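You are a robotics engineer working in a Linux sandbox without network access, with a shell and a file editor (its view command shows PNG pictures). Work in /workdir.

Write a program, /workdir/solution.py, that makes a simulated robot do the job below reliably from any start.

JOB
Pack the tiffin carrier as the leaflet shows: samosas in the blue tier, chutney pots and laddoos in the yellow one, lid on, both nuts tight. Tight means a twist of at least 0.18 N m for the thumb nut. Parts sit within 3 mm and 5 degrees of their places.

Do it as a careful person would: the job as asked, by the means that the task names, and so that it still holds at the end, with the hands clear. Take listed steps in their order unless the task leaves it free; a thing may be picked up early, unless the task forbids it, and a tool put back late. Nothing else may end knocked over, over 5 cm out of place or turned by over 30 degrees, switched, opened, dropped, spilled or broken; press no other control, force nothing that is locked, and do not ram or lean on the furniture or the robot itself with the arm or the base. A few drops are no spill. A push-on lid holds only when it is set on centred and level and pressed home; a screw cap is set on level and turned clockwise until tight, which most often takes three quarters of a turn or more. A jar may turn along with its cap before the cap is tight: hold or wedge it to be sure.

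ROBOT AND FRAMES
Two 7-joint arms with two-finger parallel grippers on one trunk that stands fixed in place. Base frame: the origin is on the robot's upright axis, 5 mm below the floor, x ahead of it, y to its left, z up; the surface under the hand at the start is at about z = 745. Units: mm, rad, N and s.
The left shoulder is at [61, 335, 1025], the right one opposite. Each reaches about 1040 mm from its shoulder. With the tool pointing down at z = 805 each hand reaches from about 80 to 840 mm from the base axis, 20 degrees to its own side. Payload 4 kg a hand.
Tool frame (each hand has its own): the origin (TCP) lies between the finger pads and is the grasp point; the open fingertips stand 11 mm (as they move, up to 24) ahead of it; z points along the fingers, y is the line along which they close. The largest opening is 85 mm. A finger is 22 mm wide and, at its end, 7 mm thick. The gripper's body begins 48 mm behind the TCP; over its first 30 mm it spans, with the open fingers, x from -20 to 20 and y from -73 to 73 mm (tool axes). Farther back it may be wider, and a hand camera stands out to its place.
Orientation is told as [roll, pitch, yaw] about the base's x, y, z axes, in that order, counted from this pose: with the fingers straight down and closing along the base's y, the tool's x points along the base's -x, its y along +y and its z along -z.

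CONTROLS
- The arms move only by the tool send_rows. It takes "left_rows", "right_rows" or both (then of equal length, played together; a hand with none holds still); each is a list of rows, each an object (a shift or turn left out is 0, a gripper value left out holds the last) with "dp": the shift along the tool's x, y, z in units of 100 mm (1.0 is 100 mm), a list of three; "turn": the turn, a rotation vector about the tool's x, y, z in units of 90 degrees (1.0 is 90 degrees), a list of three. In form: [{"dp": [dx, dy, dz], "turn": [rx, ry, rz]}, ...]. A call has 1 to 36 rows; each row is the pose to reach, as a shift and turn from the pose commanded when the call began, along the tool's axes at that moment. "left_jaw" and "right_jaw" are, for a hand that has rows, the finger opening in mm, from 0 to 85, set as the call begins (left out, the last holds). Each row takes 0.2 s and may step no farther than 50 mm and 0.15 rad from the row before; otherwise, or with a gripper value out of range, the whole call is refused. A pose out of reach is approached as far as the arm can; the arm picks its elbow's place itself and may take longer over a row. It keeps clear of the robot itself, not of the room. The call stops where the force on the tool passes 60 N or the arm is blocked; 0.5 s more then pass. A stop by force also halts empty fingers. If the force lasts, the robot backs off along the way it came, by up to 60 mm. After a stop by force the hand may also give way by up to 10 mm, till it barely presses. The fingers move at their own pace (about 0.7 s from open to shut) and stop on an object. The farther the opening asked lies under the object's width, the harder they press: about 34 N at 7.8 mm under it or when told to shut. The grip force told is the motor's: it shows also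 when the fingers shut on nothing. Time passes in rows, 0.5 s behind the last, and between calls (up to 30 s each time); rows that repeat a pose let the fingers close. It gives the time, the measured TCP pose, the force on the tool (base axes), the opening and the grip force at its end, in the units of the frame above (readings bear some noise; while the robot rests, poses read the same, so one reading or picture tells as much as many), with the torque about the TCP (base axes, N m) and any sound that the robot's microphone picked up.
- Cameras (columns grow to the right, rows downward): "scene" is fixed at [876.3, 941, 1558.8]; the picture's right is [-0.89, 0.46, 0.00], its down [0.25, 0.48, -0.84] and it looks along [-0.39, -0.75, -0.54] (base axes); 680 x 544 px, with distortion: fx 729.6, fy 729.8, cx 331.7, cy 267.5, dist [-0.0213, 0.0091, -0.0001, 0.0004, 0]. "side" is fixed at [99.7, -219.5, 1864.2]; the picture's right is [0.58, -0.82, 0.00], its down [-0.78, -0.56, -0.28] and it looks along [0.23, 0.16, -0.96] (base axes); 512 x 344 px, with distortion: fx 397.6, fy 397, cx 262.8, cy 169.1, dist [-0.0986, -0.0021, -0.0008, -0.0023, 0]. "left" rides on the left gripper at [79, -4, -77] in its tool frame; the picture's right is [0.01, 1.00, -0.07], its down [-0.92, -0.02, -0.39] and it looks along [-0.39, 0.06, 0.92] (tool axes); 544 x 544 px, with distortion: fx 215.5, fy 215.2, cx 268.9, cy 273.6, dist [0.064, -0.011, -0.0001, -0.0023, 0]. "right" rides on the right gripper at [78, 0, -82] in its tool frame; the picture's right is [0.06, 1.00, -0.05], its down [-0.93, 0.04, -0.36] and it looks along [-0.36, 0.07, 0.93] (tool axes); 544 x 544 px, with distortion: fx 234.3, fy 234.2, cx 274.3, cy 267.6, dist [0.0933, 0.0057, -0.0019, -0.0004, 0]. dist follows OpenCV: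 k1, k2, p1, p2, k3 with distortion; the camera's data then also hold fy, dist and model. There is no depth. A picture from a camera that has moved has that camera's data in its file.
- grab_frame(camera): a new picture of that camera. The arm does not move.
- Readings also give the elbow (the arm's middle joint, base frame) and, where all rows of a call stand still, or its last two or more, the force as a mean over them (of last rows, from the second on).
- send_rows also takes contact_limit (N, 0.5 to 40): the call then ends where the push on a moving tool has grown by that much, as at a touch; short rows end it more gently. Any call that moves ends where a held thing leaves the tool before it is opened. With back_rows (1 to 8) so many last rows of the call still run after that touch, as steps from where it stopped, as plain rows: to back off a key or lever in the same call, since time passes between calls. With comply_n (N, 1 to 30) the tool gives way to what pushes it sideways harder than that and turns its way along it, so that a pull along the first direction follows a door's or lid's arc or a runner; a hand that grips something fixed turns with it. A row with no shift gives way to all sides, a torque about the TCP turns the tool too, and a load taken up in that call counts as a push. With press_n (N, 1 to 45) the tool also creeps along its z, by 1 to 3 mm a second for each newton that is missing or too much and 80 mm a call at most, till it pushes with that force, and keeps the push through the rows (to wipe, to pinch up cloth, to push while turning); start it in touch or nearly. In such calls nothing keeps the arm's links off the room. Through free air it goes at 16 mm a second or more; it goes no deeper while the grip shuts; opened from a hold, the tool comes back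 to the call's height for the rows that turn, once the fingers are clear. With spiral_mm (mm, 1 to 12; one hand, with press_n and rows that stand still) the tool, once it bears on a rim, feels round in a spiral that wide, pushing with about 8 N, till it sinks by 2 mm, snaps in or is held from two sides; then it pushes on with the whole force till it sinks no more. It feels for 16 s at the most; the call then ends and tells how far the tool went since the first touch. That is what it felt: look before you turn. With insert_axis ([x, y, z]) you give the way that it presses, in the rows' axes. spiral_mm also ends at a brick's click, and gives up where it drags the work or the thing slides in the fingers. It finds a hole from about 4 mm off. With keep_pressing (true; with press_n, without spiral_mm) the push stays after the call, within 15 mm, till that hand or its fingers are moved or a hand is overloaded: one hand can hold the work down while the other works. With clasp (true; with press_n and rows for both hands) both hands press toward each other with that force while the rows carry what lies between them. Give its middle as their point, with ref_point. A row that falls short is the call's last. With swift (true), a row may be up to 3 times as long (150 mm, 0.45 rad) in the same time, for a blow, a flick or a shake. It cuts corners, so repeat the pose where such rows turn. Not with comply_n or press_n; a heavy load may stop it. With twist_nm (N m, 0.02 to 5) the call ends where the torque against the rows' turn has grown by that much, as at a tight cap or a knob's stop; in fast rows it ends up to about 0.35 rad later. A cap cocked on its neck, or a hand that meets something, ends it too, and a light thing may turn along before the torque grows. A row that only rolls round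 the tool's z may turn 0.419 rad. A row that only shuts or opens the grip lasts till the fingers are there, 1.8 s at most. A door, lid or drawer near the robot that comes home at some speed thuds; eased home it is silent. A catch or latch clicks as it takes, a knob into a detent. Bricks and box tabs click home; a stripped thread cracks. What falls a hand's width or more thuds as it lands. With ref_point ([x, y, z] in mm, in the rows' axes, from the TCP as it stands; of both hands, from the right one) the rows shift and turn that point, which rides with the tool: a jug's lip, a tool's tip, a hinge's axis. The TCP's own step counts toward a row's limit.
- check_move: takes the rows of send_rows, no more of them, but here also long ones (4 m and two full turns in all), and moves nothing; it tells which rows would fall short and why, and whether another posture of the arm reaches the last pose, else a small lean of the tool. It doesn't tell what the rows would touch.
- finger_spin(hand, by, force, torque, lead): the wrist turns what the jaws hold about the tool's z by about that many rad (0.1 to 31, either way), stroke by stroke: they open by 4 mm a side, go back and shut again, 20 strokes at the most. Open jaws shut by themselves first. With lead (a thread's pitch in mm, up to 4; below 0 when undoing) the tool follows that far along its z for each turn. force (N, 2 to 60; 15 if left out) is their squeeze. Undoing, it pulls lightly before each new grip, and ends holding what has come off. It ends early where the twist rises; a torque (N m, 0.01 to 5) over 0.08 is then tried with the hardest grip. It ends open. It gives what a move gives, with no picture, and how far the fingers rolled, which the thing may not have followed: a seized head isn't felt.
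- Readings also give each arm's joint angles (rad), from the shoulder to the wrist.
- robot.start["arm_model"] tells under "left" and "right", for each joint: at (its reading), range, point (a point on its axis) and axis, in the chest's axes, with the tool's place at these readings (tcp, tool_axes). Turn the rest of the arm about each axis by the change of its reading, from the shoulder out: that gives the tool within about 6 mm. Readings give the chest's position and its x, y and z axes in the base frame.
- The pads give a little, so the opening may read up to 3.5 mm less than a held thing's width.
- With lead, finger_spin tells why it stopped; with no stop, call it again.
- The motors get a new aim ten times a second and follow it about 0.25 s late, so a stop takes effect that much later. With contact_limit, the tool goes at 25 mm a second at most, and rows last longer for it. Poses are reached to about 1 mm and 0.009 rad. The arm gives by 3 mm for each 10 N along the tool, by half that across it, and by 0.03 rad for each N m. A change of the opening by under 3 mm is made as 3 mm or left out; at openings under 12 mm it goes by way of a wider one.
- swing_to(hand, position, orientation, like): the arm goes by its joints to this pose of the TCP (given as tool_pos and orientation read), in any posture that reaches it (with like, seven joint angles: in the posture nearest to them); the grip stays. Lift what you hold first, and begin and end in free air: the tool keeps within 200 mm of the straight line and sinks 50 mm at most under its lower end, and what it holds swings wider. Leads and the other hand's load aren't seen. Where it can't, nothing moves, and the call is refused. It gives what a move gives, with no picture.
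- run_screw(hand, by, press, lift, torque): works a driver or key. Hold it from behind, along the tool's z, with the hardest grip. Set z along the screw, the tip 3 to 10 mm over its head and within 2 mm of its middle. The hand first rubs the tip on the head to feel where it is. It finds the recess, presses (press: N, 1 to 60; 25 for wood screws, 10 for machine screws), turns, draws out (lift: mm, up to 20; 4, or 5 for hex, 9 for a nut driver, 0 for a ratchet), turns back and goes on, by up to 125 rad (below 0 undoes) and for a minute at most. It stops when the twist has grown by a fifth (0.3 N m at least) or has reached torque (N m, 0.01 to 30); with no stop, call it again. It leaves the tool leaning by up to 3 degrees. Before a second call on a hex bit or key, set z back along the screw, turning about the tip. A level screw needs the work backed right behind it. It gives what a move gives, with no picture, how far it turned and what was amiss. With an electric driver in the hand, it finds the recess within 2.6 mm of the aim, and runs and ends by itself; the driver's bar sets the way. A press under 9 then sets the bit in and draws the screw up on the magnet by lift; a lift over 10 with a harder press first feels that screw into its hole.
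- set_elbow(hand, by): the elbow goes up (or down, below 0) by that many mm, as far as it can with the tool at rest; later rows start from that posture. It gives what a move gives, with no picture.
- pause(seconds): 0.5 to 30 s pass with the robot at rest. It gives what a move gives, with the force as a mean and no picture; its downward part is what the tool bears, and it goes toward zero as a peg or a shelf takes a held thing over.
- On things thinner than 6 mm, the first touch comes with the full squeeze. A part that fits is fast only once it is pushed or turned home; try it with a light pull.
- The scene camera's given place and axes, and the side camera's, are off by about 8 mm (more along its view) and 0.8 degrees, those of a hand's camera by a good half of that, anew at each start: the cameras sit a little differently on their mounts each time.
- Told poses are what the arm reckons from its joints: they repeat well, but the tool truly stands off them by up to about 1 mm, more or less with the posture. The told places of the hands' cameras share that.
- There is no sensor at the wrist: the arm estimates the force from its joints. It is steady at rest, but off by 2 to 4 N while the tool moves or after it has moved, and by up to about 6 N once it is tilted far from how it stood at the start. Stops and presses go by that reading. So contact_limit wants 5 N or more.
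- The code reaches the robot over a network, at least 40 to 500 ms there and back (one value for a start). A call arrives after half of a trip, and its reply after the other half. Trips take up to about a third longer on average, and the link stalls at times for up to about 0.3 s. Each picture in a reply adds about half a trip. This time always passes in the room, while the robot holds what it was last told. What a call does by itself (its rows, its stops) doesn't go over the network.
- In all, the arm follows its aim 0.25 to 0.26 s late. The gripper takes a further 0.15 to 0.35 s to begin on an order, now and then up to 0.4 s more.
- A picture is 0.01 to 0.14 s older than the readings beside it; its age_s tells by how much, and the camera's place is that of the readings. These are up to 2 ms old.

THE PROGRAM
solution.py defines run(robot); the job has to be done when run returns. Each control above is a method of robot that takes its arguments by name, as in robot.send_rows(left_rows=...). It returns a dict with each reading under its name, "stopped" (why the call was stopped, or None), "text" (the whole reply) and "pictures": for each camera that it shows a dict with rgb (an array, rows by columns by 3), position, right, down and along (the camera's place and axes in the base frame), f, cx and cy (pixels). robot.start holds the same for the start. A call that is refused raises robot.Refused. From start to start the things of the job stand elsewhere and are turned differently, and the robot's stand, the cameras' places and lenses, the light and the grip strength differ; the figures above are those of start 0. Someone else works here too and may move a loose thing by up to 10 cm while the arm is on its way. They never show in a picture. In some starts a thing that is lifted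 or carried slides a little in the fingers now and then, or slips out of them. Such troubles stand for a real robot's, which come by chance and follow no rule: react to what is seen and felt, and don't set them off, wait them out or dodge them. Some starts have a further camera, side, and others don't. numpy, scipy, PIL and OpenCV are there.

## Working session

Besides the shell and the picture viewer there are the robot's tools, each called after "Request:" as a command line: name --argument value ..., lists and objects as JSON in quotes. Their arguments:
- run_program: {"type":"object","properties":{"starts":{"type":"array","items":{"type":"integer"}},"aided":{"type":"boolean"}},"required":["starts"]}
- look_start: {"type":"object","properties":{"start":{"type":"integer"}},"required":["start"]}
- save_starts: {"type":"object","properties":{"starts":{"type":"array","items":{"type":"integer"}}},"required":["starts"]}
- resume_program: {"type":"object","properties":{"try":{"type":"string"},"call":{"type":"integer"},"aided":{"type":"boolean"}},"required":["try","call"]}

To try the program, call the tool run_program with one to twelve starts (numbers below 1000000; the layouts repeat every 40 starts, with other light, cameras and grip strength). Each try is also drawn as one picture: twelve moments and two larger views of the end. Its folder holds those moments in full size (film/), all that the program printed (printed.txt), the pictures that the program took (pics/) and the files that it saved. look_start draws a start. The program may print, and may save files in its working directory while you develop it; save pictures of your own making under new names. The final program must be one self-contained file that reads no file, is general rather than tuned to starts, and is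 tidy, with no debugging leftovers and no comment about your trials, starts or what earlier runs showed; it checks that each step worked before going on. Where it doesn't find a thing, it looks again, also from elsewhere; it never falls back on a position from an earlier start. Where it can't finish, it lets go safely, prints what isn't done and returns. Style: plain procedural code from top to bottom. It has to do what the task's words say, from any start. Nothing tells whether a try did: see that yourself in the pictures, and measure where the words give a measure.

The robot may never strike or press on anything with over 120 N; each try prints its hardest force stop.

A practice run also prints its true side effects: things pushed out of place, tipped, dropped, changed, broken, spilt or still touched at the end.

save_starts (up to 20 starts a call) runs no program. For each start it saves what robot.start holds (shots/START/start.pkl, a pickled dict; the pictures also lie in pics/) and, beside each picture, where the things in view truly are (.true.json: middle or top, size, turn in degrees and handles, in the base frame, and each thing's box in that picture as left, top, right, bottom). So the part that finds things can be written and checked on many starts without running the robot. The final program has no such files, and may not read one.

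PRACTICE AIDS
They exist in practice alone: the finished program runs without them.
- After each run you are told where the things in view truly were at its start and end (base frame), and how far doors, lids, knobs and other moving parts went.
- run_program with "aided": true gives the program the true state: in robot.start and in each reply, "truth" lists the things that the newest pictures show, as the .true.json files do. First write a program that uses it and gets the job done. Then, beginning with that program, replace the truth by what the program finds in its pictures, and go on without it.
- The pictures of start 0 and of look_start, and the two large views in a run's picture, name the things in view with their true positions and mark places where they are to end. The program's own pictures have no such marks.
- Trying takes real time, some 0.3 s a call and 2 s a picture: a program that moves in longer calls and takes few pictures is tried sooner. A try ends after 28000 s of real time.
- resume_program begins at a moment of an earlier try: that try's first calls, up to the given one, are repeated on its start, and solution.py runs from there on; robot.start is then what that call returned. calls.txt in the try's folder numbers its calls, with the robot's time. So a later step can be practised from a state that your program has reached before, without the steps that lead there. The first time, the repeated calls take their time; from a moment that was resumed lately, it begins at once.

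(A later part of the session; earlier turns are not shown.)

View /workdir/v/a.png

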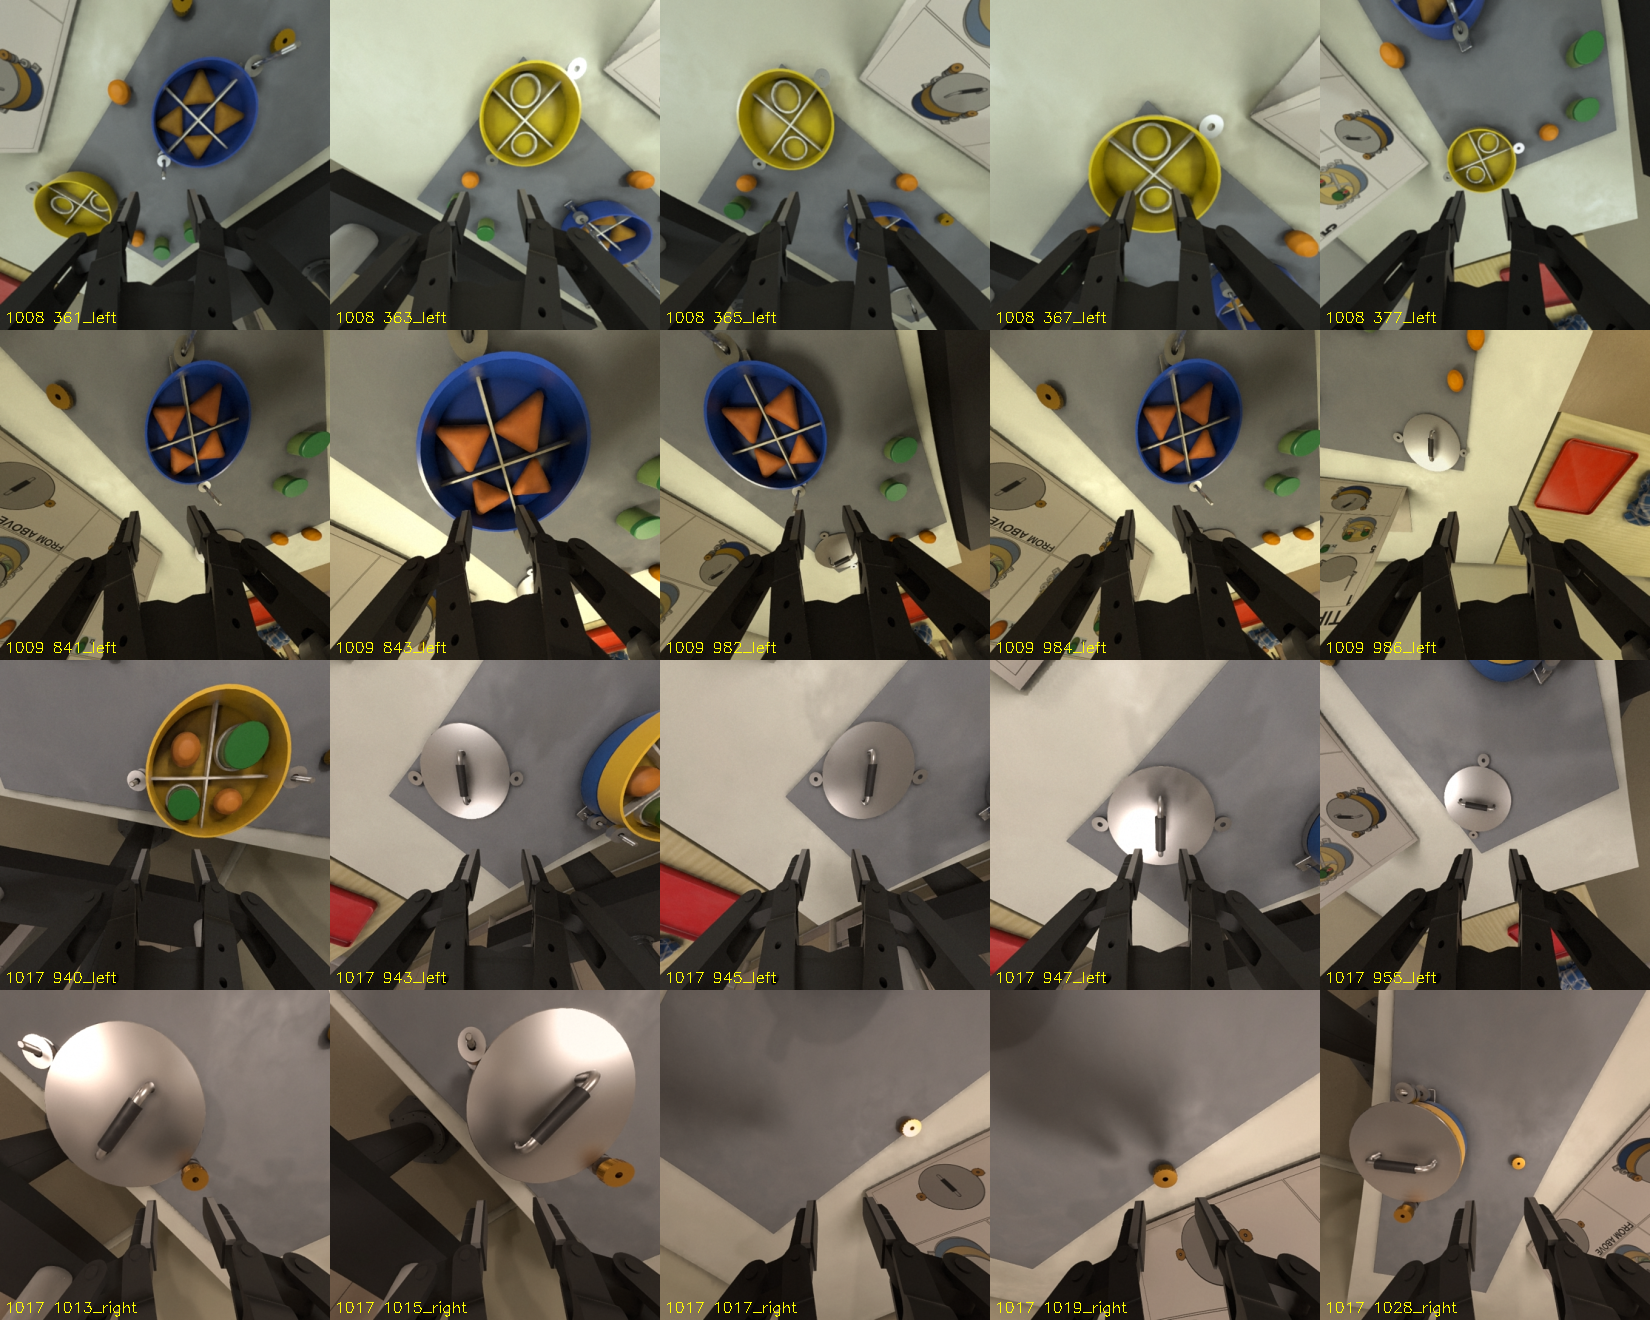

